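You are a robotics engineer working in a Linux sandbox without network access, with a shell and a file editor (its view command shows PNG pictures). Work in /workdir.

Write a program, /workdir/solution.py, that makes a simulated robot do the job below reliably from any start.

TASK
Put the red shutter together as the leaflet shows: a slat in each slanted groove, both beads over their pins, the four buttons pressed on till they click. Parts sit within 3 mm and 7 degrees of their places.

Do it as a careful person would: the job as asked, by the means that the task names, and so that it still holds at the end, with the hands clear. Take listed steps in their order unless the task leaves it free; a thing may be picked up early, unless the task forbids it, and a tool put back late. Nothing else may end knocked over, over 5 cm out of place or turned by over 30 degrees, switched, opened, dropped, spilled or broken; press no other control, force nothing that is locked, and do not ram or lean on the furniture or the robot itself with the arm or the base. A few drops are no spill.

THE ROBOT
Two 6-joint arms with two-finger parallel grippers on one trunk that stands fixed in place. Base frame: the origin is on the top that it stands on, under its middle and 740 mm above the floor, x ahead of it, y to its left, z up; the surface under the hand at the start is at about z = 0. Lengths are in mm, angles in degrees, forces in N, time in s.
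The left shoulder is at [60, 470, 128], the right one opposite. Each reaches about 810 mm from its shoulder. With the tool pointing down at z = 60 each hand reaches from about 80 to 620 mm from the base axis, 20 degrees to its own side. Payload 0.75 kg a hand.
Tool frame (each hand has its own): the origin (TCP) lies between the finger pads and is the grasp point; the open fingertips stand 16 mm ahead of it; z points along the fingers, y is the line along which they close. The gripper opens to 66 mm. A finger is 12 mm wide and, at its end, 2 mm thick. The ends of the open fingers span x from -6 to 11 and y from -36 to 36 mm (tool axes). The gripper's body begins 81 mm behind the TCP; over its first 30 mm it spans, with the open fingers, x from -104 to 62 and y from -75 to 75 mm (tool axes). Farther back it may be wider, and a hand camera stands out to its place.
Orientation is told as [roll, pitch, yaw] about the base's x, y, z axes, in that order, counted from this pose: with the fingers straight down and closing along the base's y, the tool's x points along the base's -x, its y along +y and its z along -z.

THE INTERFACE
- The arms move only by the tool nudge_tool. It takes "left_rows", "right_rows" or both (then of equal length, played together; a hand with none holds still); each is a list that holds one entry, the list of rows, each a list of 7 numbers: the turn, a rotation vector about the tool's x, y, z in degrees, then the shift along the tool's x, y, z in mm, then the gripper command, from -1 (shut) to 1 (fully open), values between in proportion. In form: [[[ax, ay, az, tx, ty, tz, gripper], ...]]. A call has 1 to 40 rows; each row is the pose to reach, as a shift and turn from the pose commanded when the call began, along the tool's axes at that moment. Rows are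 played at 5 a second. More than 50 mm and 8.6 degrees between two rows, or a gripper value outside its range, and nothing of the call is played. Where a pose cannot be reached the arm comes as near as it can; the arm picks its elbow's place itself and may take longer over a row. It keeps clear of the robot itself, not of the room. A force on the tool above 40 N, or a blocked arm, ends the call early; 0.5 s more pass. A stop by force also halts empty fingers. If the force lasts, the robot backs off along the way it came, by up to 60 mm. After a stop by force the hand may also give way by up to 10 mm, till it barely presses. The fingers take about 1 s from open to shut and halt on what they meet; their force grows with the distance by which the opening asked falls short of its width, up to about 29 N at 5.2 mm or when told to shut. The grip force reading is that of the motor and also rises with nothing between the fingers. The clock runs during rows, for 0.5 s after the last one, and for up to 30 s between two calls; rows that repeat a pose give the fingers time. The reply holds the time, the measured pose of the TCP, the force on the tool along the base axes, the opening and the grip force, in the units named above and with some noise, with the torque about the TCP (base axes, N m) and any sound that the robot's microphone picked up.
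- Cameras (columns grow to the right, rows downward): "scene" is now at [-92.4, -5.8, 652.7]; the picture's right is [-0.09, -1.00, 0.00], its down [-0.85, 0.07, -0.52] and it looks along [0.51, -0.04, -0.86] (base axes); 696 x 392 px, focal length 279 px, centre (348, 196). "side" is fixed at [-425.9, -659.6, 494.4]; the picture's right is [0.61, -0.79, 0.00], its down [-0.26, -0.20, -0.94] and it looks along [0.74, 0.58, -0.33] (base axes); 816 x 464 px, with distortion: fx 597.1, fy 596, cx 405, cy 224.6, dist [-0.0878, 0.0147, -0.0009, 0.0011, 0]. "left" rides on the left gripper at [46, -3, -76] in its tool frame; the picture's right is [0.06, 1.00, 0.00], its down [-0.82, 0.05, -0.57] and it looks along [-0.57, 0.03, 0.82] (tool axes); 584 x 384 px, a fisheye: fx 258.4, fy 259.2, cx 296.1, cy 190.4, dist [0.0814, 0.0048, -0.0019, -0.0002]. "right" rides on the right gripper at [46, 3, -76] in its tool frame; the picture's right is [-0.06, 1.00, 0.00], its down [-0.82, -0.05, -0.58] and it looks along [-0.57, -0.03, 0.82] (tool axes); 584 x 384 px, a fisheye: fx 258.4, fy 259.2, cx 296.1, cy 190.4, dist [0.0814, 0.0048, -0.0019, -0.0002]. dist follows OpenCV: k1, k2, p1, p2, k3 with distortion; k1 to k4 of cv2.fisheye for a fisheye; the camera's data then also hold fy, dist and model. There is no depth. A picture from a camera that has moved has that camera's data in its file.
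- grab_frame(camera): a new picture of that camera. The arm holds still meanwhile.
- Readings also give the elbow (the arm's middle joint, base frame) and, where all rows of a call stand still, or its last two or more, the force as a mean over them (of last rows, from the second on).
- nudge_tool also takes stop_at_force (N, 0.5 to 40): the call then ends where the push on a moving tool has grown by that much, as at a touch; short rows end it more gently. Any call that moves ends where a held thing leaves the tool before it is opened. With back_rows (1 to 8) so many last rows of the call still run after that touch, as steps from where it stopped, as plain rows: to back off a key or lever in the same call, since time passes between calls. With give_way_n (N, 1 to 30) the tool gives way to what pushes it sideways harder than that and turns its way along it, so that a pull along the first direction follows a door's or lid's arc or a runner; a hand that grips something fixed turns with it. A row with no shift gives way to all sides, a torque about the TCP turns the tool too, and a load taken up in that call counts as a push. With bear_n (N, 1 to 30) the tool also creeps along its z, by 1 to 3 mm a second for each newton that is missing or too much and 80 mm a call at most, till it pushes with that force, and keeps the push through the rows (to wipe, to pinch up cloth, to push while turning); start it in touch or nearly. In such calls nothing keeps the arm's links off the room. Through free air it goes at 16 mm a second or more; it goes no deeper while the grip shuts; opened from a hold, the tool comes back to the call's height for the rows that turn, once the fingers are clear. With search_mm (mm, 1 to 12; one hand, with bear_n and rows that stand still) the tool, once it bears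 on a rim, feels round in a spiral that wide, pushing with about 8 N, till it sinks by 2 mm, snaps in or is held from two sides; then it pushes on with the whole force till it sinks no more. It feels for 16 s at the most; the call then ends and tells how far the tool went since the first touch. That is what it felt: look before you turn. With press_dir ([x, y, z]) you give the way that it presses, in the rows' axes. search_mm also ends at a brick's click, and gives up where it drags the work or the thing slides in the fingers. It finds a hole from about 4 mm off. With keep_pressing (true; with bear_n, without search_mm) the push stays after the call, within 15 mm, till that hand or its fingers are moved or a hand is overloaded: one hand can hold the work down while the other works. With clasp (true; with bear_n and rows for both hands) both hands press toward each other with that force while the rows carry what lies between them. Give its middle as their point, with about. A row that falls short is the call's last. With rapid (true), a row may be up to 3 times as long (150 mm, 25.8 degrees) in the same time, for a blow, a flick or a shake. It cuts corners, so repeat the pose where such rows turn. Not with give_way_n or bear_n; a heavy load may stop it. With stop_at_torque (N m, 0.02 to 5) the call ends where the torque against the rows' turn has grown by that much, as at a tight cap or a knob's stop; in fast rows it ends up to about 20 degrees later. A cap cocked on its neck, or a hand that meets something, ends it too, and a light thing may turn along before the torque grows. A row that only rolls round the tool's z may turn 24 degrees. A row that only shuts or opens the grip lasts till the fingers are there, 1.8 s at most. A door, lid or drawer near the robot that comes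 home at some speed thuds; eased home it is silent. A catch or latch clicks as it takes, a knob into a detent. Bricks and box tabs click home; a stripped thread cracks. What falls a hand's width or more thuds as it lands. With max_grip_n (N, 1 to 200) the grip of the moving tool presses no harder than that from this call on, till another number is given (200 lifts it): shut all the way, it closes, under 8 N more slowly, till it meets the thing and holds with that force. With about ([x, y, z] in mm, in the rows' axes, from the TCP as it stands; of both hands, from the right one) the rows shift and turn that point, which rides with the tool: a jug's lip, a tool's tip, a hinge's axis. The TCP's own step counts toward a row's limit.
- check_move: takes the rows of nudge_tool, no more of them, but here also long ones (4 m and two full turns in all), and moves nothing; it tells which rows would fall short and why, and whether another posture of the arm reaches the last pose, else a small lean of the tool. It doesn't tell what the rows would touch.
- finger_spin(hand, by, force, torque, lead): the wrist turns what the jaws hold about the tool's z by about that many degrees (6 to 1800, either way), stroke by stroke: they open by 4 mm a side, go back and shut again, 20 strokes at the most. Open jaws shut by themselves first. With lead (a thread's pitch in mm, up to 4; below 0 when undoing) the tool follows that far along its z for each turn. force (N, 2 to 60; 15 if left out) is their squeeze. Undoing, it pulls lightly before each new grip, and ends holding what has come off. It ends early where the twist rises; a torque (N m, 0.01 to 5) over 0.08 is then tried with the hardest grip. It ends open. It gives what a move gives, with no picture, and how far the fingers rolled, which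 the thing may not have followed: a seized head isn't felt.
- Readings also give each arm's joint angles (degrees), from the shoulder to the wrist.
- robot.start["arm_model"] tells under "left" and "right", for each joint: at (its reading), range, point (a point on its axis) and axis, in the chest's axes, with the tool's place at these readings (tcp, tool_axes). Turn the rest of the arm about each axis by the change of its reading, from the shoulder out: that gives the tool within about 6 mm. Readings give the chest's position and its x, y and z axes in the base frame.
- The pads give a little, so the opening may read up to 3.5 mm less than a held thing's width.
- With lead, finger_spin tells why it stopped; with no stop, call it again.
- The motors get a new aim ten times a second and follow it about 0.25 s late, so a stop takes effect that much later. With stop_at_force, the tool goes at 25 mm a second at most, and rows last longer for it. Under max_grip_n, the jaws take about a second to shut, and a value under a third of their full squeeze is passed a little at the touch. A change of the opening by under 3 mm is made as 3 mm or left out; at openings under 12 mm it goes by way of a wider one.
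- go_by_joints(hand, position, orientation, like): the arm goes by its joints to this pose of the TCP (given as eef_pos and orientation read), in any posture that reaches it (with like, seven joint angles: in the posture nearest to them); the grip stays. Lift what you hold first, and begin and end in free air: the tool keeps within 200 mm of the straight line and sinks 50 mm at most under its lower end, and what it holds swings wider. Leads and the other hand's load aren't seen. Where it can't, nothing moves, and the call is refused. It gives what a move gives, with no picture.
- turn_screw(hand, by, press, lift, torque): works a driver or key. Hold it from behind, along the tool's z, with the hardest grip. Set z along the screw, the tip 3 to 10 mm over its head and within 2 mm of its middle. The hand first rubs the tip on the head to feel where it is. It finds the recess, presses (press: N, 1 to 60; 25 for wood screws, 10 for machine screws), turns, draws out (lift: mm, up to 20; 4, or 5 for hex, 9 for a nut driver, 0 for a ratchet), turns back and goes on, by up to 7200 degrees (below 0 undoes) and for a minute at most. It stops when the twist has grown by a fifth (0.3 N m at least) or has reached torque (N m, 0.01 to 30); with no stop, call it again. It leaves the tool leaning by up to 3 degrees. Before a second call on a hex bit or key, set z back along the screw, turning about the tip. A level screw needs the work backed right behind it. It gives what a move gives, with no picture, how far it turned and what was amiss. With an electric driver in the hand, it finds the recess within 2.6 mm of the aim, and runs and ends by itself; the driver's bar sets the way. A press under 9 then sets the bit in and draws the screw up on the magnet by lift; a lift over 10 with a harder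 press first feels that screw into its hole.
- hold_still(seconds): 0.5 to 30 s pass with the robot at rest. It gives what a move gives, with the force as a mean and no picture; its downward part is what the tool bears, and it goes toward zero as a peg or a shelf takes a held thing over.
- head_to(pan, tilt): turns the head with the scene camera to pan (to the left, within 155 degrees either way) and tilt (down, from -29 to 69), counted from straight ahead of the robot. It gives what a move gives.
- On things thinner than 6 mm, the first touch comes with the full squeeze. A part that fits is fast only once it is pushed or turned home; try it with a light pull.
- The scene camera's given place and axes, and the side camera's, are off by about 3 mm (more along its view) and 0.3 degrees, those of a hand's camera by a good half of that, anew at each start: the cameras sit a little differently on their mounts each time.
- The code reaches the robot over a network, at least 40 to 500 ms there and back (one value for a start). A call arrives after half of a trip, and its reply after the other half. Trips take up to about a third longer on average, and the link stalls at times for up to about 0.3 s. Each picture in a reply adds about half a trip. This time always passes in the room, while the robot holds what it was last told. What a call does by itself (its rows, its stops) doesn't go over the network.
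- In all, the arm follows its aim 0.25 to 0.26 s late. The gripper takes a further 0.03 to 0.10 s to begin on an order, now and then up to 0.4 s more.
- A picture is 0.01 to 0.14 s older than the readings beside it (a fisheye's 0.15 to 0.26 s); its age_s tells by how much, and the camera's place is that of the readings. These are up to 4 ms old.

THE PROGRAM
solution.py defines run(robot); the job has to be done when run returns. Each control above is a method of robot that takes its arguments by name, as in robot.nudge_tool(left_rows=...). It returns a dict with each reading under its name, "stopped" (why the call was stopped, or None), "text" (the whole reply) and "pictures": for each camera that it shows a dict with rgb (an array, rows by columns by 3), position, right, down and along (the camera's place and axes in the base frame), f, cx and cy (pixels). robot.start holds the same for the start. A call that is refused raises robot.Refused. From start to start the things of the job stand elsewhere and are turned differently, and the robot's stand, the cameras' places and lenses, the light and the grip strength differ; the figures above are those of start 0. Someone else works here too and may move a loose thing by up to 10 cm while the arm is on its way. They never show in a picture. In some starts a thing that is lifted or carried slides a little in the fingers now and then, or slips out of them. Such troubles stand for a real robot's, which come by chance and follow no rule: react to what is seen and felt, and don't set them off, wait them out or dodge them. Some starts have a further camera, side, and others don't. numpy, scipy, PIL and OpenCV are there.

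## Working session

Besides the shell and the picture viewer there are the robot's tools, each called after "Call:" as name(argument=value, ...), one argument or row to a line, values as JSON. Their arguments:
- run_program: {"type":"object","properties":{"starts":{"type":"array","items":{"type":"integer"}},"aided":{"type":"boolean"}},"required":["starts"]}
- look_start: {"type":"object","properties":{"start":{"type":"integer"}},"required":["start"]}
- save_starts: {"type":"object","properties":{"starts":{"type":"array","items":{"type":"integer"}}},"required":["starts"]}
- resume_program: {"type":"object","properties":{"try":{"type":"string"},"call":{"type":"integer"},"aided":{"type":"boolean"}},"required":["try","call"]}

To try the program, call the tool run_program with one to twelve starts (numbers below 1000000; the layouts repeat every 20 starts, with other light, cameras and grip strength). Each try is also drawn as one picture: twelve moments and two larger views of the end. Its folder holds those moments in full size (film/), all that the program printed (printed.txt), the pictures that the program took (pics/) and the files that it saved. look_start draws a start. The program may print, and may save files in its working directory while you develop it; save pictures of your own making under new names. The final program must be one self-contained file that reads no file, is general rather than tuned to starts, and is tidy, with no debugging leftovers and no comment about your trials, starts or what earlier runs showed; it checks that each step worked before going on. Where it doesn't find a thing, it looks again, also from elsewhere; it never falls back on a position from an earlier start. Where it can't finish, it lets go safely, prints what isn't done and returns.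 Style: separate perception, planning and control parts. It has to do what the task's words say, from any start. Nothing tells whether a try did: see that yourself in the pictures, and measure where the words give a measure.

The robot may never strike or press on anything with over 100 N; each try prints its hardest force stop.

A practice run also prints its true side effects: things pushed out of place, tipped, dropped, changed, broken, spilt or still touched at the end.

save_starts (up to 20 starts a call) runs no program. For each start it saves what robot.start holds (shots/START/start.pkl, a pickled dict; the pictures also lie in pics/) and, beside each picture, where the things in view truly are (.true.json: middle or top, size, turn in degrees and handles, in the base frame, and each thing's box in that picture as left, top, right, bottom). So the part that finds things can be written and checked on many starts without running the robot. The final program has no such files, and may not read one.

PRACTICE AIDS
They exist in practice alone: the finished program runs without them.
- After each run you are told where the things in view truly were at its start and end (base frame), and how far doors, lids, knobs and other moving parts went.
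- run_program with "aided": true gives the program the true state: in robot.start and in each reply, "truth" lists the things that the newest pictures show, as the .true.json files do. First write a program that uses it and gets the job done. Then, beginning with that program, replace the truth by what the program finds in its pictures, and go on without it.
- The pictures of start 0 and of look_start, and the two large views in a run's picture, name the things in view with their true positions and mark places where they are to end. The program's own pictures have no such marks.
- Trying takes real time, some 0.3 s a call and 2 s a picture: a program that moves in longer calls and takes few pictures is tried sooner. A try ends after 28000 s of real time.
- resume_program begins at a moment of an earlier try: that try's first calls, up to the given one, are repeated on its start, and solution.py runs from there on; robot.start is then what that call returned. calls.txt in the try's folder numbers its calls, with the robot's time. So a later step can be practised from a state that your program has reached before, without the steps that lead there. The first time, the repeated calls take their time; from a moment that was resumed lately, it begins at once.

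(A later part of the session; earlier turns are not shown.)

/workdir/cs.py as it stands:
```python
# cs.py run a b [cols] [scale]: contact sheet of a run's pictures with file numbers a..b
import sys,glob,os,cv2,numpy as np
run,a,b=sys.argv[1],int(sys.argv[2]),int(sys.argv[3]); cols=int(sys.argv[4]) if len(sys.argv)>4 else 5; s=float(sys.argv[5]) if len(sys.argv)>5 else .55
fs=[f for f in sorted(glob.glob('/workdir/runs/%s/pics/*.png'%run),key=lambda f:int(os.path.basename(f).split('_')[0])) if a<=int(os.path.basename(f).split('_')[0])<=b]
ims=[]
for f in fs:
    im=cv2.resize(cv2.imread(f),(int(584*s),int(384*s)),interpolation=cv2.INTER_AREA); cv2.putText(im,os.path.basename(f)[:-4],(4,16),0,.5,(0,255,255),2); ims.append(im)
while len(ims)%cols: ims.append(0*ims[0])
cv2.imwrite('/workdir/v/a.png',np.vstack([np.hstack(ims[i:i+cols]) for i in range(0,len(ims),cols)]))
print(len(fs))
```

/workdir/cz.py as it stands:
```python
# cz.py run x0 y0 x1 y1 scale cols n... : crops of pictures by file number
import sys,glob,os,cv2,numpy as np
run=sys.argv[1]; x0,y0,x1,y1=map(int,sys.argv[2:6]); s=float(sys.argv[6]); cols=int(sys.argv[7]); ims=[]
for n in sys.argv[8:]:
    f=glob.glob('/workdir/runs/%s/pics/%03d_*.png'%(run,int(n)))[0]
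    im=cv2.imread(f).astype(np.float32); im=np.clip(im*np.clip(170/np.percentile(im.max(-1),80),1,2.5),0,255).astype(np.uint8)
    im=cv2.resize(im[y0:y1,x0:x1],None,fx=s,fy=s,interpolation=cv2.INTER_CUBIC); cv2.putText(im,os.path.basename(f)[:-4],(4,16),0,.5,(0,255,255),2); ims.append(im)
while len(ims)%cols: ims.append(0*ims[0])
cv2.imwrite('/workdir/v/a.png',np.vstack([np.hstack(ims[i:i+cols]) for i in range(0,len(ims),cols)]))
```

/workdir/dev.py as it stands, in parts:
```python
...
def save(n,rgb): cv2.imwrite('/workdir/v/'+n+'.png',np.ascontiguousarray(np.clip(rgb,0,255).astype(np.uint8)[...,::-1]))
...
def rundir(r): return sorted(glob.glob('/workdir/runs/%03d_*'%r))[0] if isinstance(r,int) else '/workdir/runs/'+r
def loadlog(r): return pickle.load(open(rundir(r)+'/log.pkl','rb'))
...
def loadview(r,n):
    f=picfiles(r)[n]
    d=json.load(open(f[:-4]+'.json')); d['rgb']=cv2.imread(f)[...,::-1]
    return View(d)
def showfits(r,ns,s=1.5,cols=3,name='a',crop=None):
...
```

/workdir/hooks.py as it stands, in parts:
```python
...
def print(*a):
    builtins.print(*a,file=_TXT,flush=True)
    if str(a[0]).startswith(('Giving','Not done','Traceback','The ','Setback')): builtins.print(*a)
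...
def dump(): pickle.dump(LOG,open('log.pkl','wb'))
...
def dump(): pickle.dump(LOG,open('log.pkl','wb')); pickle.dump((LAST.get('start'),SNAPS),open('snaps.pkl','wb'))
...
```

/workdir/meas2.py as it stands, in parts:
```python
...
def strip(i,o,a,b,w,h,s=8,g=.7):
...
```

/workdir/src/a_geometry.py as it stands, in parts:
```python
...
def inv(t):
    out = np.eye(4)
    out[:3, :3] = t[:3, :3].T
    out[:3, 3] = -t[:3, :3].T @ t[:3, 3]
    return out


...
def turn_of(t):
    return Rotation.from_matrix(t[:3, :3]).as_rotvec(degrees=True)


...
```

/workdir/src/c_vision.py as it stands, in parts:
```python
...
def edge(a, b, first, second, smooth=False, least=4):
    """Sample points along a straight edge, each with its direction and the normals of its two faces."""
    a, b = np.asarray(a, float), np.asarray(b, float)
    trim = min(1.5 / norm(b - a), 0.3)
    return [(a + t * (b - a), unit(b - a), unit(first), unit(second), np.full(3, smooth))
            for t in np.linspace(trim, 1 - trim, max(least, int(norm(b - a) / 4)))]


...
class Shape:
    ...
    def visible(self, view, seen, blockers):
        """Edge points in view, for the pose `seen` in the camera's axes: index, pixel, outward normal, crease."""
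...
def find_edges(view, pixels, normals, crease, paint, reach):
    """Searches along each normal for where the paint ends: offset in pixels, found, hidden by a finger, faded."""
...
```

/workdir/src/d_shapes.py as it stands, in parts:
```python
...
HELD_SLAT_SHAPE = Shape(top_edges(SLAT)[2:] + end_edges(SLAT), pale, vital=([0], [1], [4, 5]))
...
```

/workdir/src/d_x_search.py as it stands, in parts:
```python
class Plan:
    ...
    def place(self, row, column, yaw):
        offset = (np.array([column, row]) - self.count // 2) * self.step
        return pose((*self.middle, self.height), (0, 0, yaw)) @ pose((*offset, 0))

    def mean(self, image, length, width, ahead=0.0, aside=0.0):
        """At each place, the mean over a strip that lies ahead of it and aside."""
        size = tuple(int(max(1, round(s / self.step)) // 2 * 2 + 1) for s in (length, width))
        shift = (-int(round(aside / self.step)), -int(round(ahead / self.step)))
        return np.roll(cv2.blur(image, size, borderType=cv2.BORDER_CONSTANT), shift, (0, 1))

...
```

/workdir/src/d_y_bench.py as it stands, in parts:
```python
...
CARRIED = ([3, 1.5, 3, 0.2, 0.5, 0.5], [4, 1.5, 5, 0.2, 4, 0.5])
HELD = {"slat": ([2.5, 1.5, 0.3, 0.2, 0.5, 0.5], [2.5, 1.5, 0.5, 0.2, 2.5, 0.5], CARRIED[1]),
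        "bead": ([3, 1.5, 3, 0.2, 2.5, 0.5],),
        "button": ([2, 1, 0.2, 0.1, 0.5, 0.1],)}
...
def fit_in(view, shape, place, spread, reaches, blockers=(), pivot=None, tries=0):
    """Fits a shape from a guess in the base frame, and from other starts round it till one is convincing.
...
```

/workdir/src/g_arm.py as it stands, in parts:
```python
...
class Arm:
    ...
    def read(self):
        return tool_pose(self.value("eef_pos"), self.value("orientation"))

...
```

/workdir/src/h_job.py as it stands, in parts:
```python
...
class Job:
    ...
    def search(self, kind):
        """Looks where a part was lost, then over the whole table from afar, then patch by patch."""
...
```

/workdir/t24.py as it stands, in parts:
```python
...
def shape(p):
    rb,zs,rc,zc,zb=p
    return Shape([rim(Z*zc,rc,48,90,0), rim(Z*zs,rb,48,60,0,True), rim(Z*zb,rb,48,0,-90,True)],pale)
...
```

```bash
cd /workdir && cat > s1.py <<'E'
import glob,re,sys,numpy as np
np.set_printoptions(precision=2,suppress=True,linewidth=220)
def nums(s): return np.array([float(x) for x in re.findall(r'-?\d+\.?\d*(?:e[-+]?\d+)?',s)])
def parse(pats):
    R=[]
    for pat in pats:
      for f in sorted(glob.glob('/workdir/runs/%s_*/log.txt'%pat)):
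        kind=None;cur=None
        for l in open(f):
            if 'TAKE' in l: kind=l.split('TAKE')[1].split('[')[0].strip(); seat=nums(l.split('->')[1].split(']')[0]); cur=None
            elif l.startswith('   above'): cur=dict(run=f.split('/')[-2],kind=kind,seat=seat,above=nums(l.split('[')[1].split(']')[0]),side=l.split()[-1],st=[],ok=None,seen='-'); R.append(cur)
            elif ' stage ' in l and cur is not None:
                p=re.findall(r'\[([^\]]*)\]',l); cur['st'].append(dict(p=int(l.split()[0][1:]),pose=nums(p[0]),F=nums(p[1]),d=nums(p[2]),fits=l.split(']')[-1].strip()))
            elif 'MISS' in l and cur is not None: cur['ok']=False
            elif l.startswith('   last') and cur is not None: cur['ok']=True
            elif ' seated ' in l and cur is not None and cur['seen']=='-': cur['seen']=l.split()[2]
    return R
if __name__=='__main__':
  for pat in ('030','034','039'):
    R=[r for r in parse([pat]) if 'slat' in r['kind'] and r['st']]
    a=np.array([r['above'] for r in R]); s=np.array([r['st'][0]['pose'] for r in R])
    print(pat,len(R),'miss',sum(r['ok'] is False for r in R),'above x',a[:,0].mean().round(2),a[:,0].std().round(2),'stage1',s[:,:3].mean(0),s[:,:3].std(0),'drift',(s-a)[:,0].mean().round(2),(s-a)[:,0].std().round(2))
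    g=np.array([r['st'][1]['pose'] for r in R if r['ok'] and r['seen']!='None']); print('   good stage 2',g.mean(0),g.std(0),'h pct',np.percentile(g[:,2],[50,90,97,100]))
    for r in R:
        if not r['ok'] or r['seen']=='None' or r['st'][-1]['pose'][2]>20 or abs(r['st'][0]['pose'][0])>1.6: print('  ',r['run'],r['side'],r['seat'][1],r['ok'],r['seen'],'a',r['above'][:2],*[('p%d'%t['p'],t['pose'][[0,1,2,4]].tolist()) for t in r['st']])
E
python3 s1.py
```

```text
030 113 miss 5 above x -0.05 0.43 stage1 [ 0.16  0.12 31.1 ] [0.64 0.41 0.75] drift 0.22 0.67
   good stage 2 [ 0.2   0.1  18.15 -0.02  0.01 -0.  ] [0.76 0.4  0.63 0.18 0.4  0.1 ] h pct [18.   19.1  19.56 20.4 ]
   030_start40 right -10.0 False - a [-0.1 -0.8] ('p39', [0.9, -0.5, 32.5, -2.3])
   030_start40 left 156.0 True -6.4 a [ 0.2 -0.7] ('p75', [0.5, -0.2, 32.9, -0.0]) ('p76', [0.4, -0.3, 20.4, 0.2])
   030_start41 right -76.0 False - a [-0.1 -0. ] ('p28', [1.4, -0.0, 32.1, 0.9]) ('p29', [2.4, 0.6, 24.5, 0.6])
   030_start41 right -76.0 True -1.0 a [ 0.1 -0. ] ('p32', [2.9, 0.5, 31.4, 0.3]) ('p33', [3.8, -0.4, 19.1, 0.4])
   030_start45 right -76.0 False - a [-1.7  0.2] ('p28', [-1.5, 0.9, 32.4, 3.3])
   030_start48 right -43.0 False - a [0.4 0.2] ('p32', [0.7, 0.2, 31.2, -1.1]) ('p33', [2.4, 1.4, 26.0, -10.8])
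   030_start48 right -10.0 False - a [ 0.4 -0.2] ('p44', [2.3, 0.7, 33.8, -0.3]) ('p45', [2.5, 1.7, 22.9, -4.6])
034 121 miss 14 above x -0.1 0.53 stage1 [ 0.14  0.19 31.13] [0.62 0.57 0.77] drift 0.24 0.85
   good stage 2 [ 0.24  0.16 18.03  0.02 -0.01 -0.01] [0.52 0.49 0.69 0.16 0.36 0.11] h pct [18.1  18.74 19.08 20.5 ]
   034_start56 left 122.0 True -1.0 a [0.2 0.5] ('p70', [-0.6, 0.0, 29.8, -0.2]) ('p71', [0.8, 0.7, 20.5, -0.6])
   034_start56 left 156.0 False - a [0.3 0.8] ('p77', [1.7, 1.4, 31.1, -0.2])
   034_start56 left 156.0 False - a [-0.3 -0.2] ('p80', [2.6, 0.7, 31.8, 0.1])
   034_start56 left 156.0 False - a [ 0.5 -0.6] ('p83', [1.0, 1.5, 31.8, -0.1])
   034_start56 left 156.0 False - a [-0.4 -0.4] ('p88', [0.8, 1.7, 32.5, -0.1])
   034_start56 left 156.0 False - a [-0.4  0.3] ('p91', [0.0, 1.1, 32.5, 0.1])
   034_start56 left 156.0 False - a [ 0.1 -0.6] ('p94', [0.0, 0.4, 32.2, -0.1])
   034_start56 left 156.0 False - a [0.  0.1] ('p99', [1.2, 1.2, 32.5, -0.1])
   034_start56 left 156.0 False - a [ 0.  -0.3] ('p102', [-0.3, 1.1, 31.7, 0.0])
   034_start56 left 156.0 False - a [-0.  -0.1] ('p105', [0.7, 1.4, 32.6, -0.2])
   034_start56 left 156.0 False - a [-0.1 -0.8] ('p110', [-1.0, 1.6, 33.9, -0.0])
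   034_start56 left 156.0 False - a [ 0.2 -1. ] ('p113', [-0.1, 1.3, 31.5, 0.1])
   034_start56 left 156.0 False - a [-0.4 -0.1] ('p116', [-0.6, 1.1, 30.8, 0.2])
   034_start56 left 156.0 False - a [0.3 1. ] ('p121', [-0.2, 1.4, 32.4, 0.1])
   034_start56 left 156.0 False - a [0.2 0.6] ('p124', [1.0, 1.5, 32.4, 0.3])
039 57 miss 4 above x -0.02 0.42 stage1 [ 0.4   0.37 31.55] [0.67 0.59 0.99] drift 0.42 0.7
   good stage 2 [ 0.19  0.25 18.23  0.05  0.02 -0.  ] [0.48 0.41 0.67 0.16 0.38 0.11] h pct [18.2  19.   19.29 20.6 ]
   039_start66 right -108.0 False - a [1.  0.2] ('p21', [2.4, 0.4, 33.8, -1.1]) ('p22', [3.3, 1.5, 22.5, -4.9])
   039_start66 right -108.0 False - a [1.1 0.1] ('p25', [1.8, 0.5, 32.4, 0.3]) ('p26', [2.5, 2.0, 24.8, -11.4])
   039_start66 right -76.0 True None a [-0.1 -0.1] ('p37', [1.4, 0.7, 33.9, -1.0]) ('p38', [1.8, 1.8, 21.5, -0.8])
   039_start66 right 156.0 False - a [0.4 1. ] ('p88', [0.9, 1.5, 33.7, -0.2]) ('p89', [0.6, 1.1, 19.1, -0.3])
   039_start67 left 156.0 True -0.9 a [ 0.1 -0.7] ('p75', [0.1, -0.2, 30.7, 0.2]) ('p76', [0.6, -0.1, 20.6, 2.2])
   039_start69 right 122.0 False - a [0.1 0.1] ('p68', [3.2, 3.3, 36.3, -1.7])
```

```bash
cd /workdir && python3 -c "
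from dev import *
showfits('039_start66',[36,37,38,39,25,26],2,6,crop=(230,0,360,384))"
```

```text
(no output)
```

View /workdir/v/a.png

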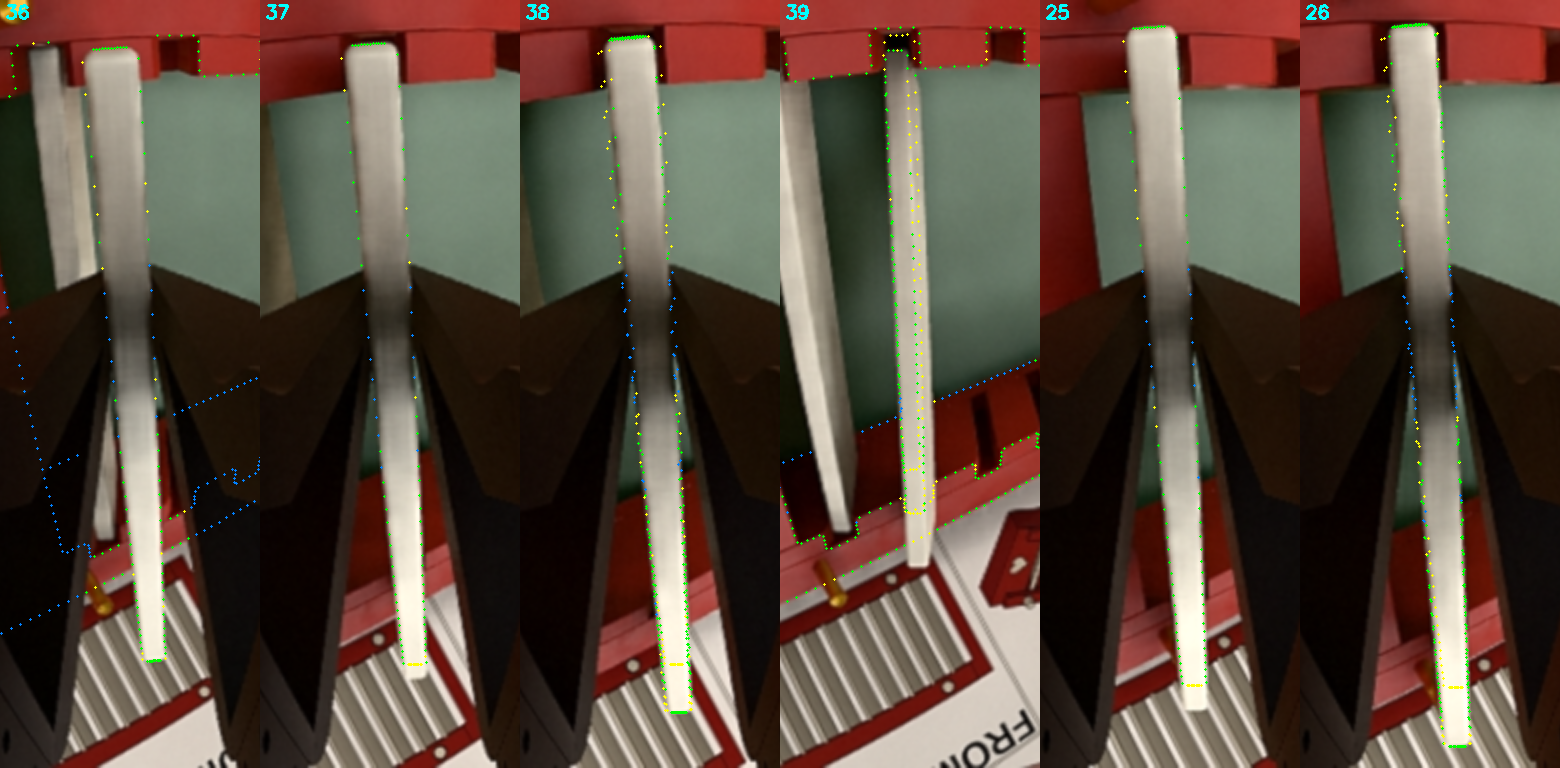

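```bash
cd /workdir && cat > s2.py <<'E'
from s1 import *
import pickle
from scipy.spatial.transform import Rotation as Ro
rows=[]
R=[r for r in parse(['030','034','039']) if 'slat' in r['kind'] and r['st'] and not (r['run']=='034_start56' and r['seat'][1]>150)]
cache={}
A=Ro.from_euler('x',30,degrees=True).as_matrix()
for r in R:
    if r['run'] not in cache:
        L=pickle.load(open('runs/%s/log.pkl'%r['run'],'rb')); cache={r['run']:({l[1]:l[2] for l in L if l[0]=='pic'},{l[1]:l for l in L if l[0]=='call'})}
    pic,C=cache[r['run']]; p=r['st'][0]['p']; cs=[C[n] for n in range(pic[p-1]+1,pic[p])]
    P=np.array([c[4][r['side']+'_eef_pos'] for c in cs]); 
    ori=Ro.from_euler('xyz',cs[0][4][r['side']+'_orientation'],degrees=True).as_matrix()@np.diag([-1,1,-1.]); sx=-np.sign(ori[0,0])
    d=(P[0]-P[-2])@A; d[:2]*=sx
    first=r['above'][:3]+d
    rows.append([sx,r['side']=='left',len(cs)-2,*first,*r['above'][:3],*r['st'][0]['pose'][:3],r['ok'] is True and r['seen']!='None',r['seat'][1]])
M=np.array(rows,float); np.save('/tmp/M.npy',M)
print(len(M),'spin +x share',(M[:,0]>0).mean(),'left',M[:,1].mean(),'corr counts',np.bincount(M[:,2].astype(int)))
for nc in range(5):
    m=M[M[:,2]==nc]
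    if len(m)>3: print(nc,len(m),'first',m[:,3:5].mean(0),m[:,3:5].std(0),'above',m[:,6:8].mean(0),m[:,6:8].std(0),'stage',m[:,9:11].mean(0),m[:,9:11].std(0),'cc first',np.corrcoef(m[:,3],m[:,9])[0,1].round(2),'cc above',np.corrcoef(m[:,6],m[:,9])[0,1].round(2),'bad',(m[:,12]==0).sum())
for s in (0,1):
  for sx in (1,-1):
    m=M[(M[:,1]==s)&(M[:,0]==sx)]
    if len(m): print('left' if s else 'right',sx,len(m),'first',m[:,3].mean().round(2),'stage',m[:,9].mean().round(2),m[:,9].std().round(2),'bad',(m[:,12]==0).sum())
for y in np.unique(M[:,13]):
    m=M[(M[:,13]==y)&(M[:,1]==0)]; print(y,len(m),'first',m[:,3].mean().round(2),m[:,3].std().round(2),'stage',m[:,9].mean().round(2),m[:,9].std().round(2))
print(M[M[:,12]==0])
E
python3 s2.py
```

```text
277 spin +x share 1.0 left 0.06498194945848375 corr counts [82 65 46 26 58]
0 82 first [-0.1   0.01] [0.25 0.48] above [-0.1   0.01] [0.25 0.48] stage [0.22 0.11] [0.63 0.41] cc first 0.19 cc above 0.19 bad 3
1 65 first [-0.    0.34] [0.8  1.07] above [ 0.02 -0.03] [0.26 0.52] stage [0.1  0.14] [0.51 0.43] cc first 0.35 cc above 0.2 bad 0
2 46 first [-0.18  0.32] [1.08 1.01] above [0.02 0.09] [0.28 0.5 ] stage [0.16 0.14] [0.66 0.6 ] cc first 0.09 cc above 0.05 bad 2
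3 26 first [-0.38  0.25] [0.84 1.27] above [ 0.05 -0.17] [0.23 0.39] stage [0.17 0.1 ] [0.56 0.44] cc first 0.23 cc above 0.25 bad 1
4 58 first [-0.53  0.38] [1.02 1.26] above [-0.25  0.07] [0.89 0.78] stage [0.26 0.24] [0.69 0.49] cc first 0.04 cc above 0.1 bad 4
right 1 259 first -0.18 stage 0.2 0.62 bad 10
left 1 18 first -0.53 stage 0.01 0.53 bad 0
-108.0 32 first -0.42 0.86 stage 0.3 0.72
-76.0 32 first -0.14 0.84 stage 0.14 0.83
-43.0 31 first -0.38 0.96 stage 0.11 0.45
-10.0 32 first 0.02 0.74 stage 0.29 0.67
23.0 30 first 0.09 0.84 stage -0.01 0.55
56.0 30 first -0.44 0.69 stage 0.3 0.5
90.0 30 first 0.02 0.79 stage 0.16 0.48
122.0 25 first -0.17 0.63 stage 0.19 0.72
156.0 17 first -0.26 0.92 stage 0.34 0.33
[[   1.      0.      2.      1.2    -0.04   48.52   -0.1    -0.8    47.      0.9    -0.5    32.5     0.    -10.  ]
 [   1.      0.      0.     -0.1     0.     47.3    -0.1    -0.     47.3     1.4    -0.     32.1     0.    -76.  ]
 [   1.      0.      4.     -1.3     0.3    47.08   -1.7     0.2    46.1    -1.5     0.9    32.4     0.    -76.  ]
 [   1.      0.      0.      0.4     0.2    47.4     0.4     0.2    47.4     0.7     0.2    31.2     0.    -43.  ]
 [   1.      0.      0.      0.4    -0.2    47.2     0.4    -0.2    47.2     2.3     0.7    33.8     0.    -10.  ]
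 [   1.      0.      4.     -2.     -2.13   45.87    1.      0.2    47.3     2.4     0.4    33.8     0.   -108.  ]
 [   1.      0.      4.      0.8    -1.04   47.63    1.1     0.1    47.2     1.8     0.5    32.4     0.   -108.  ]
 [   1.      0.      3.      0.1    -1.63   46.95   -0.1    -0.1    47.8     1.4     0.7    33.9     0.    -76.  ]
 [   1.      0.      4.     -0.4     2.18   47.64    0.4     1.     47.4     0.9     1.5    33.7     0.    156.  ]
 [   1.      0.      2.      0.7     1.27   47.32    0.1     0.1    47.3     3.2     3.3    36.3     0.    122.  ]]
```

```bash
cd /workdir && cat t49.py; echo ----; cat t61.py
```

```text
# re-run logged held / seated fits with the present code
from dev import *
from multiprocessing import Pool
def job(r):
    L=loadlog(r); out=[]; done=set()
    for l in L:
        if l[0]!='fit' or l[2]=='scene' or (l[1],l[3]) in done: continue
        seated=l[3]=='SLAT_SHAPE' and abs(l[-1][2,2])<.9
        held=l[3] in('HELD_SLAT_SHAPE','BUTTON_SHAPE','BEAD_SHAPE') and norm(l[4][:3,3])<(125 if l[3]=='BUTTON_SHAPE' else 140 if l[3]!='BEAD_SHAPE' else 200) and list(l[5])[:2] in([2.5,1.5],[2,1],[3,1.5])
        if not(seated or held): continue
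        done.add((l[1],l[3])); v=loadview(r,l[1]); v.place=l[12]; bl=[Box(v.place@a,b) for a,b in l[8]]
        if seated:
            f=fit_part(v,SEATED_SHAPES['slat'],[l[-1]],SEATED['slat'],bl)
            out.append(('seated',r,l[1],f and max(apply(inv(l[-1])@f.place,X*e*SLAT/2)[2] for e in(1,-1)),f and f.fair))
        else:
            kind={'HELD_SLAT_SHAPE':'slat','BUTTON_SHAPE':'button','BEAD_SHAPE':'bead'}[l[3]]
            if kind=='bead': continue
            f=fit_part(v,[HELD_SHAPES[kind]],[l[-1]],HELD[kind],pivot=v.place@l[7])
            old=[m for m in L if m[0]=='fit' and m[1]==l[1] and m[3]==l[3]][-1]
            out.append((kind,r,l[1],f and np.r_[(inv(old[9])@f.seen)[:3,3],turn_of(inv(old[9])@f.seen)],f and f.fair,old[11],f and f.count,old[10]))
    return out
R=sum(Pool(2).map(job,[os.path.basename(d) for p in sys.argv[1:] for d in sorted(glob.glob('runs/%s*'%p))]),[])
S=[r for r in R if r[0]=='seated']; print('seated',len(S),[r[1:] for r in S if r[3] is None or abs(r[3])>2],np.percentile([r[4] for r in S if r[4]],[0,5,50]))
for kind in('slat','button'):
    S=[r for r in R if r[0]==kind]; print(kind,len(S),'nofit',[(r[1][-2:],r[2],round(r[5],2)) for r in S if r[3] is None])
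    G=[r for r in S if r[3] is not None]; print(' fair',np.percentile([r[4] for r in G],[0,5,50]),'diff sd',np.std([r[3] for r in G],0),np.mean([r[3] for r in G],0))
    for r in G:
        if np.abs(r[3][:3]).max()>1: print('   ',r[1:3],r[3].round(1),np.round(r[4:],2))
----
from dev import *
r='037_start61'; L=loadlog(r)
for n in (3,4,5,10,11,12):
    l=next(l for l in L if l[0]=='fit' and l[1]==n and l[3]=='BEAD_SHAPE'); v=loadview(r,n); v.place=l[12]; bl=[Box(v.place@a,b) for a,b in l[8]]
    f=fit_part(v,[SEATED_BEAD_SHAPE],[l[-1]],SEATED['bead'],bl)
    print(n,f and (round(f.share,2),f.count,[apply(inv(l[-1])@f.place,X*e*175).round(1) for e in (1,-1)]))
for n,s in ((0,0),(7,1)):
    l=next(l for l in L if l[0]=='fit' and l[1]==n and l[3]=='FRAME_SHAPE'); v=loadview(r,n); v.place=l[12]; bl=[Box(v.place@a,b) for a,b in l[8]]
    g=v.place@l[9]@BEAD_SEATS[s]; f=fit_in(v,SEATED_BEAD_SHAPE,g,SEATED['bead'][0],(14,10,7,5,3,2),bl,None,24); print('none',n,round(f.share,2),f.count)
S=[]
for d in sorted(glob.glob('runs/034*')):
    r=os.path.basename(d); L=loadlog(r); ns=sorted({l[1] for l in L if l[0]=='fit' and l[3]=='BEAD_SHAPE' and l[7] is not None and list(l[5])==HELD['bead'][0]})
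    for n in ns[2::3]:
        l=next(l for l in L if l[0]=='fit' and l[1]==n); v=loadview(r,n); v.place=l[12]
        S.append(round(fit_in(v,SEATED_BEAD_SHAPE,l[-1],SEATED['bead'][0],(14,10,7,5,3,2),(),None,24).share,2))
print(sorted(map(float,S)))
```

```bash
cd /workdir && cat > s3.py <<'E'
# all spreads on every logged held-slat picture
import os; os.environ['OMP_NUM_THREADS']=os.environ['OPENBLAS_NUM_THREADS']='1'
from dev import *
import re
from multiprocessing import Pool
def ends(v,f):
    sh=HELD_SLAT_SHAPE; idx,px,nr,cr=sh.visible(v,f.seen,()); off,found,hid,fad=find_edges(v,px,nr,cr,sh.paint,2); e=sh.edge[idx]; ok=found&(np.abs(off)<1)
    return [ok[np.isin(e,g)].mean() if np.isin(e,g).any() else -1 for g in([2,3],[4,5])]
def job(r):
    L=loadlog(r); out=[]; done=set(); txt=open(rundir(r)+'/log.txt').read()
    for l in L:
        if l[0]!='fit' or l[3]!='HELD_SLAT_SHAPE' or l[1] in done: continue
        done.add(l[1]); m=re.search(r'   p%d (stage|held)'%l[1],txt)
        if not m: continue
        role=m.group(1) if list(l[5])==HELD['slat'][0] else 'hover'
        v=loadview(r,l[1]); v.place=l[12]; fs=[]
        for sp in (CARRIED if role=='hover' else HELD['slat']):
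            f=fit_in(v,HELD_SLAT_SHAPE,l[-1],sp,(14,10,7,5,3,2),(),v.place@l[7],24); d=inv(l[-1])@f.place
            fs.append((f.share,f.fair,f.count,np.r_[d[:3,3],turn_of(d)],ends(v,f)))
            if f.share>.9 and f.fair>.9: break
        out.append((r,l[1],role,fs))
    return out
R=sum(Pool(2).map(job,[os.path.basename(d) for p in sys.argv[1:] for d in sorted(glob.glob('runs/%s*'%p))],1),[])
pickle.dump(R,open('/tmp/s3.pkl','wb'))
E
time python3 s3.py 030 034 039; cat > s4.py <<'E'
import pickle,numpy as np
np.set_printoptions(precision=1,suppress=True,linewidth=220)
R=pickle.load(open('/tmp/s3.pkl','rb')); R=[r for r in R if not(r[0]=='034_start56' and r[1]>74)]
for role in('hover','held','stage'):
    S=[r for r in R if r[2]==role]; print(role,len(S),'far end unseen in first',sum(r[3][0][4][0]<.5 for r in S))
    for r in S:
        f=r[3]
        if f[0][4][0]<.5 or any(g[0]>f[0][0]+.08 and np.abs(g[3]-f[0][3]).max()>1 for g in f[1:]): print('  ',r[0],r[1],' | '.join('%.2f/%.2f far%.1f %s'%(g[0],g[1],g[4][0],g[3][[0,2,4]]) for g in f))
E
python3 s4.py | cut -c1-190 | head -150
```

```text
hover 278 far end unseen in first 6
   030_start45 29 0.69/0.77 far0.3 [ 0.5 -6.5  0.8] | 0.88/0.89 far1.0 [ 1.1 -6.   3.9]
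   030_start48 46 0.69/0.93 far0.0 [ 0.1  0.5 -0. ] | 0.75/0.82 far0.5 [ 1.3  8.  -4. ]
   030_start50 57 0.83/0.84 far1.0 [-1.9 -5.4  0.8] | 0.95/0.95 far1.0 [-1.8 -2.1  3.4]
   034_start55 36 0.83/0.84 far1.0 [-0.2 -4.2  0.3] | 0.96/0.96 far1.0 [-0.3 -1.3  2.6]
   034_start57 31 0.69/0.86 far0.2 [ 0.2 -1.3  0. ] | 0.90/0.91 far1.0 [0.8 1.5 6.5]
   039_start66 23 0.67/0.91 far0.0 [ 0.1 -0.7 -1.9] | 0.86/0.87 far0.8 [ 0.9  5.6 -7.7]
   039_start66 52 0.81/0.89 far1.0 [ 4.8  0.2 -0. ] | 0.92/0.92 far1.0 [1.7 3.5 1.5]
   039_start66 90 0.65/0.87 far0.0 [-1.  -5.7  0.8] | 0.98/0.98 far1.0 [ 0.1 -4.3 -7.4]
   039_start70 38 0.48/0.00 far0.3 [1.9 6.1 1. ] | 0.68/0.72 far0.2 [ -2.5 -13.    5.9]
held 277 far end unseen in first 6
   030_start40 38 0.68/0.93 far0.0 [ 0.1  0.6 -0.6] | 0.90/0.91 far1.0 [ 0.6  1.7 -2.9] | 0.95/0.95 far1.0 [ 0.1  5.2 -0.2]
   030_start41 27 0.65/0.00 far0.5 [-0.3  0.7 -0.7] | 0.65/0.90 far0.0 [ 1.3 -2.1  6. ] | 0.74/0.77 far0.5 [ 0.6 -2.8 -3.7]
   030_start43 20 0.68/0.91 far0.0 [0.8 0.3 0.1] | 0.91/0.94 far1.0 [ 1.6  1.9 -3.3]
   030_start47 47 0.67/0.90 far0.0 [3.6 0.1 1.2] | 0.90/0.91 far1.0 [ 1.3  1.6 -2.8]
   030_start48 47 0.68/0.91 far0.0 [-0.1  0.6 -0.6] | 0.84/0.84 far1.0 [ 0.4  3.2 -5.1] | 0.89/0.90 far1.0 [ 0.6  4.9 -3.6]
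   030_start51 31 0.88/0.89 far0.4 [ 0.1 -0.4  0.5] | 0.92/0.94 far1.0 [ 0.2 -0.5  0.8]
   034_start61 28 0.63/0.92 far0.0 [-0.4  0.   1.1] | 0.58/0.85 far0.0 [ 0.1 -1.8  5.1] | 0.71/0.80 far0.5 [ 0.9 -3.8 -7.1]
   039_start71 33 0.81/0.90 far0.6 [ 0.6 -0.1 -0.4] | 0.96/0.96 far1.0 [ 0.6 -0.7  1.2]
stage 551 far end unseen in first 21
   030_start41 22 0.63/0.88 far0.0 [ 0.4 -0.9  0.8] | 0.66/0.92 far0.0 [ 0.9 -2.1  2.4] | 0.69/0.75 far0.5 [ 1.2  1.5 -7.1]
   030_start41 23 0.72/0.85 far0.3 [-0.2  0.7 -0.8] | 0.73/0.85 far0.3 [-0.2  0.5 -1. ] | 0.72/0.85 far0.3 [-0.2 -1.8 -2.8]
   030_start41 28 0.66/0.88 far0.0 [0.1 0.  1. ] | 0.93/0.93 far1.0 [-1.4  2.9 -4.4]
   030_start41 29 0.66/0.89 far0.0 [ 0.4 -0.9  0.7] | 0.89/0.89 far1.0 [-1.2  3.1 -4.6] | 0.89/0.89 far1.0 [-1.3  2.2 -5.3]
   030_start43 21 0.68/0.93 far0.0 [ 0.5  0.9 -1.8] | 0.93/0.93 far1.0 [ 0.8  1.8 -3.1]
   030_start45 28 0.65/0.00 far0.8 [-11.7  -0.3   0.2] | 0.82/0.92 far0.8 [-1.5 -1.5  3.3] | 0.83/0.91 far0.8 [-1.4 -1.3  3.6]
   030_start45 57 0.77/0.90 far0.6 [ 1.3  0.1 -0.2] | 0.94/0.94 far1.0 [ 0.3 -1.5  2.6]
   030_start45 58 0.71/0.84 far0.5 [-1.4  0.1  0.9] | 0.88/0.88 far1.0 [-0.8 -1.7  2.8] | 0.87/0.87 far1.0 [-1.2 -3.4  1.3]
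   030_start46 73 0.63/0.00 far0.7 [ 7.5 -0.   0.2] | 0.89/0.89 far1.0 [ 0.1 -3.3  5.2] | 0.96/0.96 far1.0 [0.5 1.7 9.1]
   030_start47 48 0.67/0.90 far0.0 [-2.2 -0.  -0.1] | 0.88/0.89 far1.0 [-2.5  2.  -3.4] | 0.85/0.85 far1.0 [-2.8  3.2 -2.6]
   030_start47 49 0.68/0.90 far0.0 [ 0.8 -0.4  1.4] | 0.89/0.89 far1.0 [ 0.   1.9 -3.3] | 0.89/0.89 far1.0 [-0.3  3.2 -2.5]
   030_start48 32 0.66/0.88 far0.0 [-0.8 -0.3 -0.7] | 0.94/0.94 far1.0 [ 0.1  3.  -4.4]
   030_start48 33 0.55/0.00 far0.0 [-0.7  0.3  0. ] | 0.87/0.87 far1.0 [  0.8   5.8 -10.5] | 0.93/0.93 far1.0 [ 0.8  8.1 -8.5]
   030_start48 44 0.69/0.93 far0.0 [-0.5 -0.  -0. ] | 0.90/0.91 far1.0 [ 0.3  1.8 -3.2]
   030_start48 45 0.61/0.00 far0.0 [-0.5  0.1 -0.1] | 0.66/0.89 far0.0 [ 0.3  2.7 -4.3] | 0.87/0.87 far1.0 [ 0.8  7.8 -8.2]
   030_start48 48 0.66/0.89 far0.0 [ 0.1  0.4 -0.5] | 0.87/0.87 far1.0 [ 0.6  2.8 -4.4] | 0.87/0.87 far1.0 [ 0.6  3.  -4.2]
   030_start48 49 0.64/0.85 far0.0 [ 0.2  0.8 -1.9] | 0.89/0.89 far1.0 [ 0.5  2.2 -4.1] | 0.88/0.88 far1.0 [ 0.5  2.4 -3.9]
   034_start61 23 0.66/0.93 far0.0 [-0.2  0.1  1. ] | 0.66/0.93 far0.0 [ 0.1  1.1 -0.4] | 0.66/0.92 far0.0 [-0.1  1.2  0.4]
   034_start61 24 0.69/0.84 far0.2 [ 0.5  0.9 -1.9] | 0.71/0.76 far0.2 [ 0.8  2.  -3.4] | 0.72/0.76 far0.2 [ 1.1  0.1 -4.9]
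   039_start66 21 0.69/0.93 far0.0 [-0.3  0.6 -0.6] | 0.91/0.91 far1.0 [ 0.3  1.8 -3.3]
   039_start66 22 0.59/0.79 far0.0 [-0.9 -0.8  0.7] | 0.70/0.94 far0.0 [ 0.2  2.  -4.3] | 0.92/0.92 far1.0 [ 0.7  7.3 -7.8]
   039_start66 25 0.70/0.93 far0.0 [-0.5 -0.8  0.7] | 0.90/0.90 far1.0 [ 0.1  1.9 -3.5]
   039_start66 26 0.56/0.00 far0.0 [-0.1  0.6 -0.1] | 0.88/0.88 far1.0 [  0.4   5.8 -11. ] | 0.89/0.89 far1.0 [ 1.1  8.6 -8.3]
   039_start66 37 0.70/0.93 far0.0 [-0.3  0.6 -0.7] | 0.92/0.92 far1.0 [ 0.3  1.9 -3.2]
   039_start66 38 0.64/0.85 far0.0 [-0.7  0.3  0. ] | 0.80/0.82 far1.0 [ 0.8  4.7 -8.8] | 0.93/0.94 far1.0 [ 0.7  6.2 -7.5]
real	2m53.843s
user	4m51.183s
sys	0m1.611s
```

```bash
cd /workdir && python3 cs.py 038_start71 60 215 7 .39
```

```text
25
```

View /workdir/v/a.png

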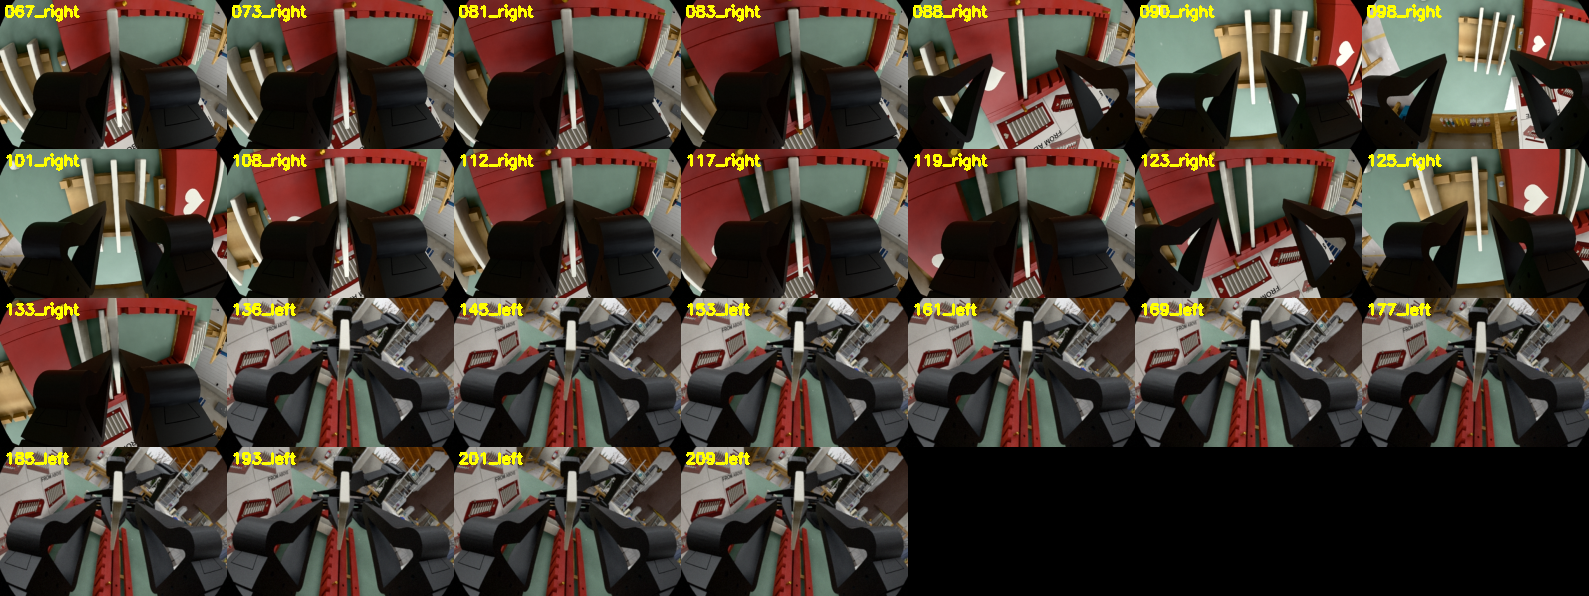

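```bash
cd /workdir && python3 cz.py 038_start71 120 0 480 384 1.2 3 125 133 136 && cp v/a.png v/b.png; ls runs/038_start71/film; python3 cs.py 038_start66 60 260 7 .39; python3 - <<'E'
import cv2,numpy as np
a,b=cv2.imread('/workdir/v/b.png'),cv2.imread('/workdir/v/a.png'); w=max(a.shape[1],b.shape[1])
cv2.imwrite('/workdir/v/a.png',np.vstack([np.pad(i,((0,0),(0,w-i.shape[1]),(0,0))) for i in (a,b)]))
E
```

```text
00_0s.png
01_27s.png
02_59s.png
03_108s.png
04_145s.png
05_181s.png
06_272s.png
07_341s.png
08_431s.png
09_534s.png
10_733s.png
11_834s.png
37
```

View /workdir/v/a.png

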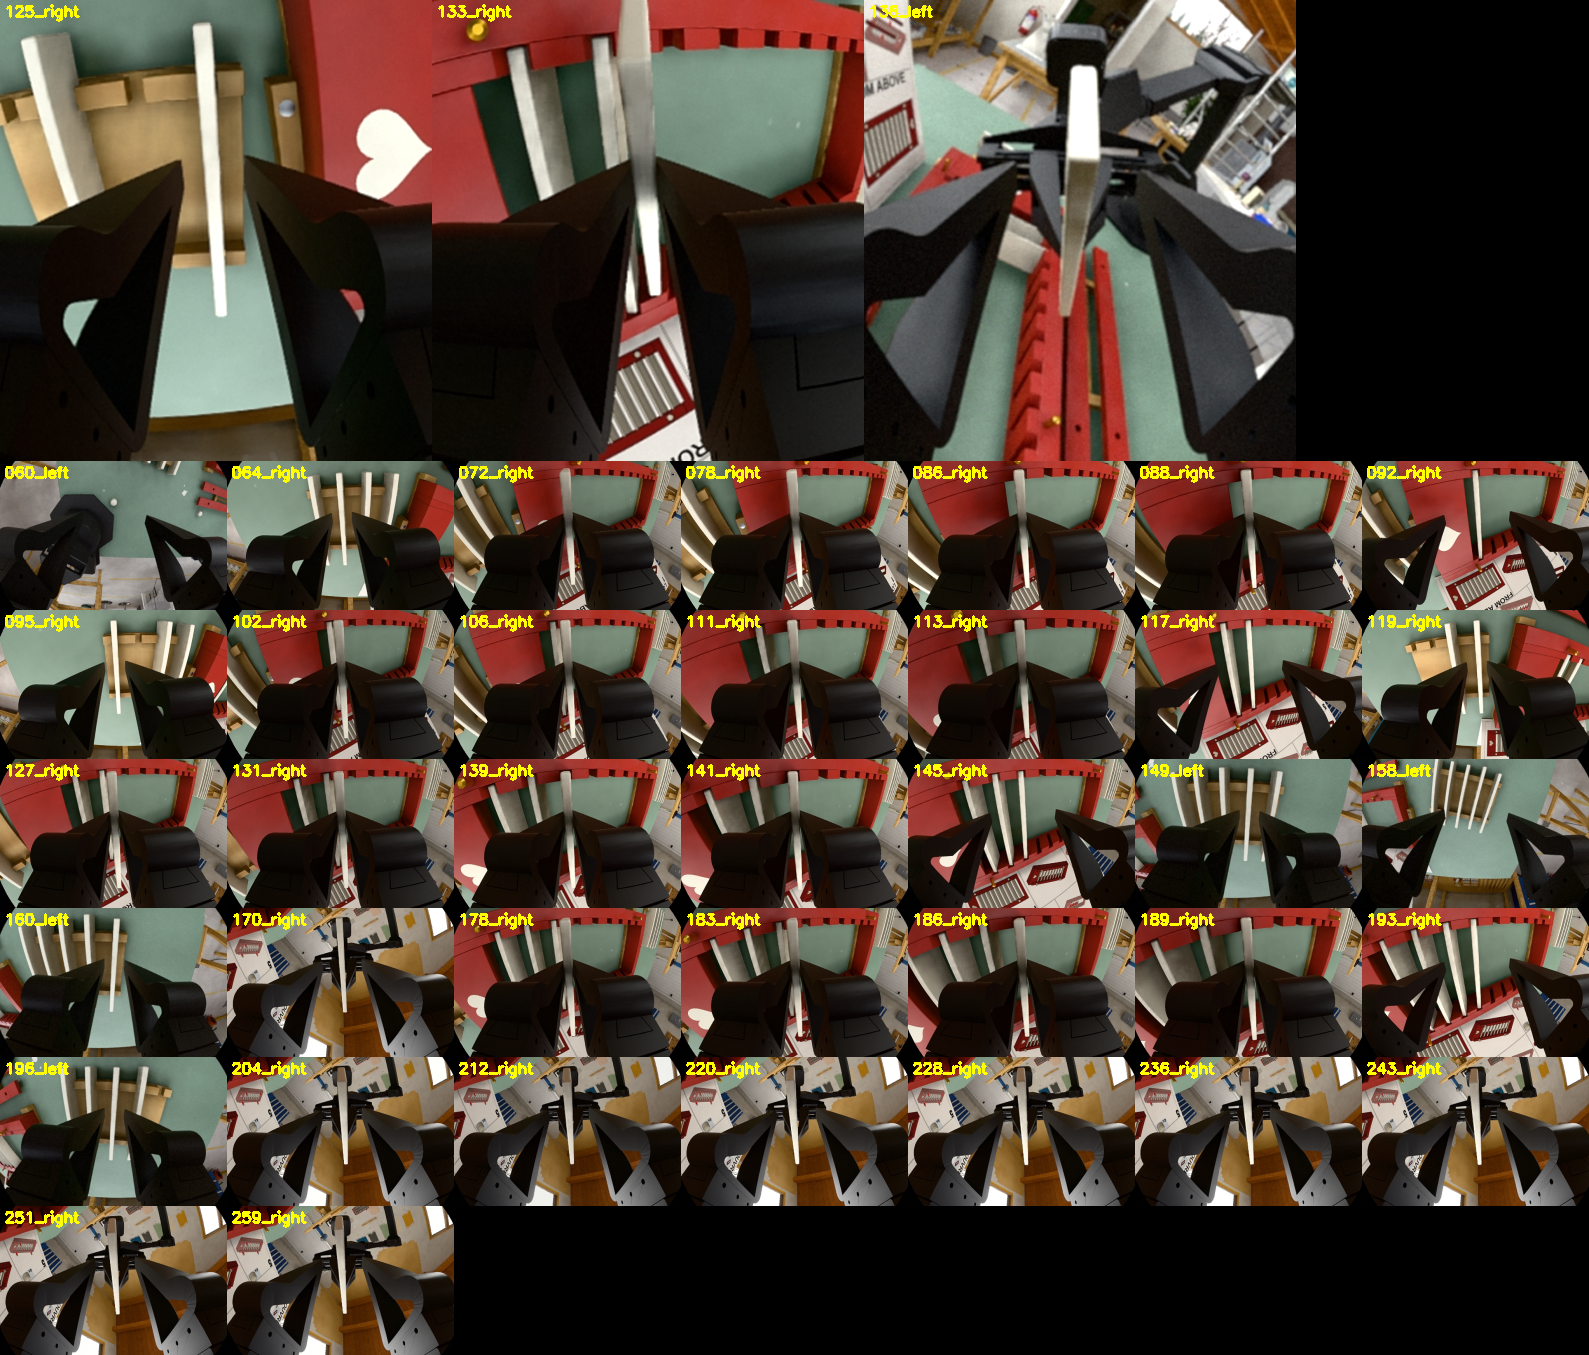

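```bash
cd /workdir && python3 cs.py 038_start73 425 600 7 .39;  cp v/a.png v/b.png; python3 cs.py 038_start69 375 560 7 .39; python3 - <<'E'
import cv2,numpy as np
a,b=cv2.imread('/workdir/v/b.png'),cv2.imread('/workdir/v/a.png'); w=max(a.shape[1],b.shape[1])
cv2.imwrite('/workdir/v/a.png',np.vstack([np.pad(i,((0,10),(0,w-i.shape[1]),(0,0))) for i in (a,b)]))
E
```

```text
21
31
```

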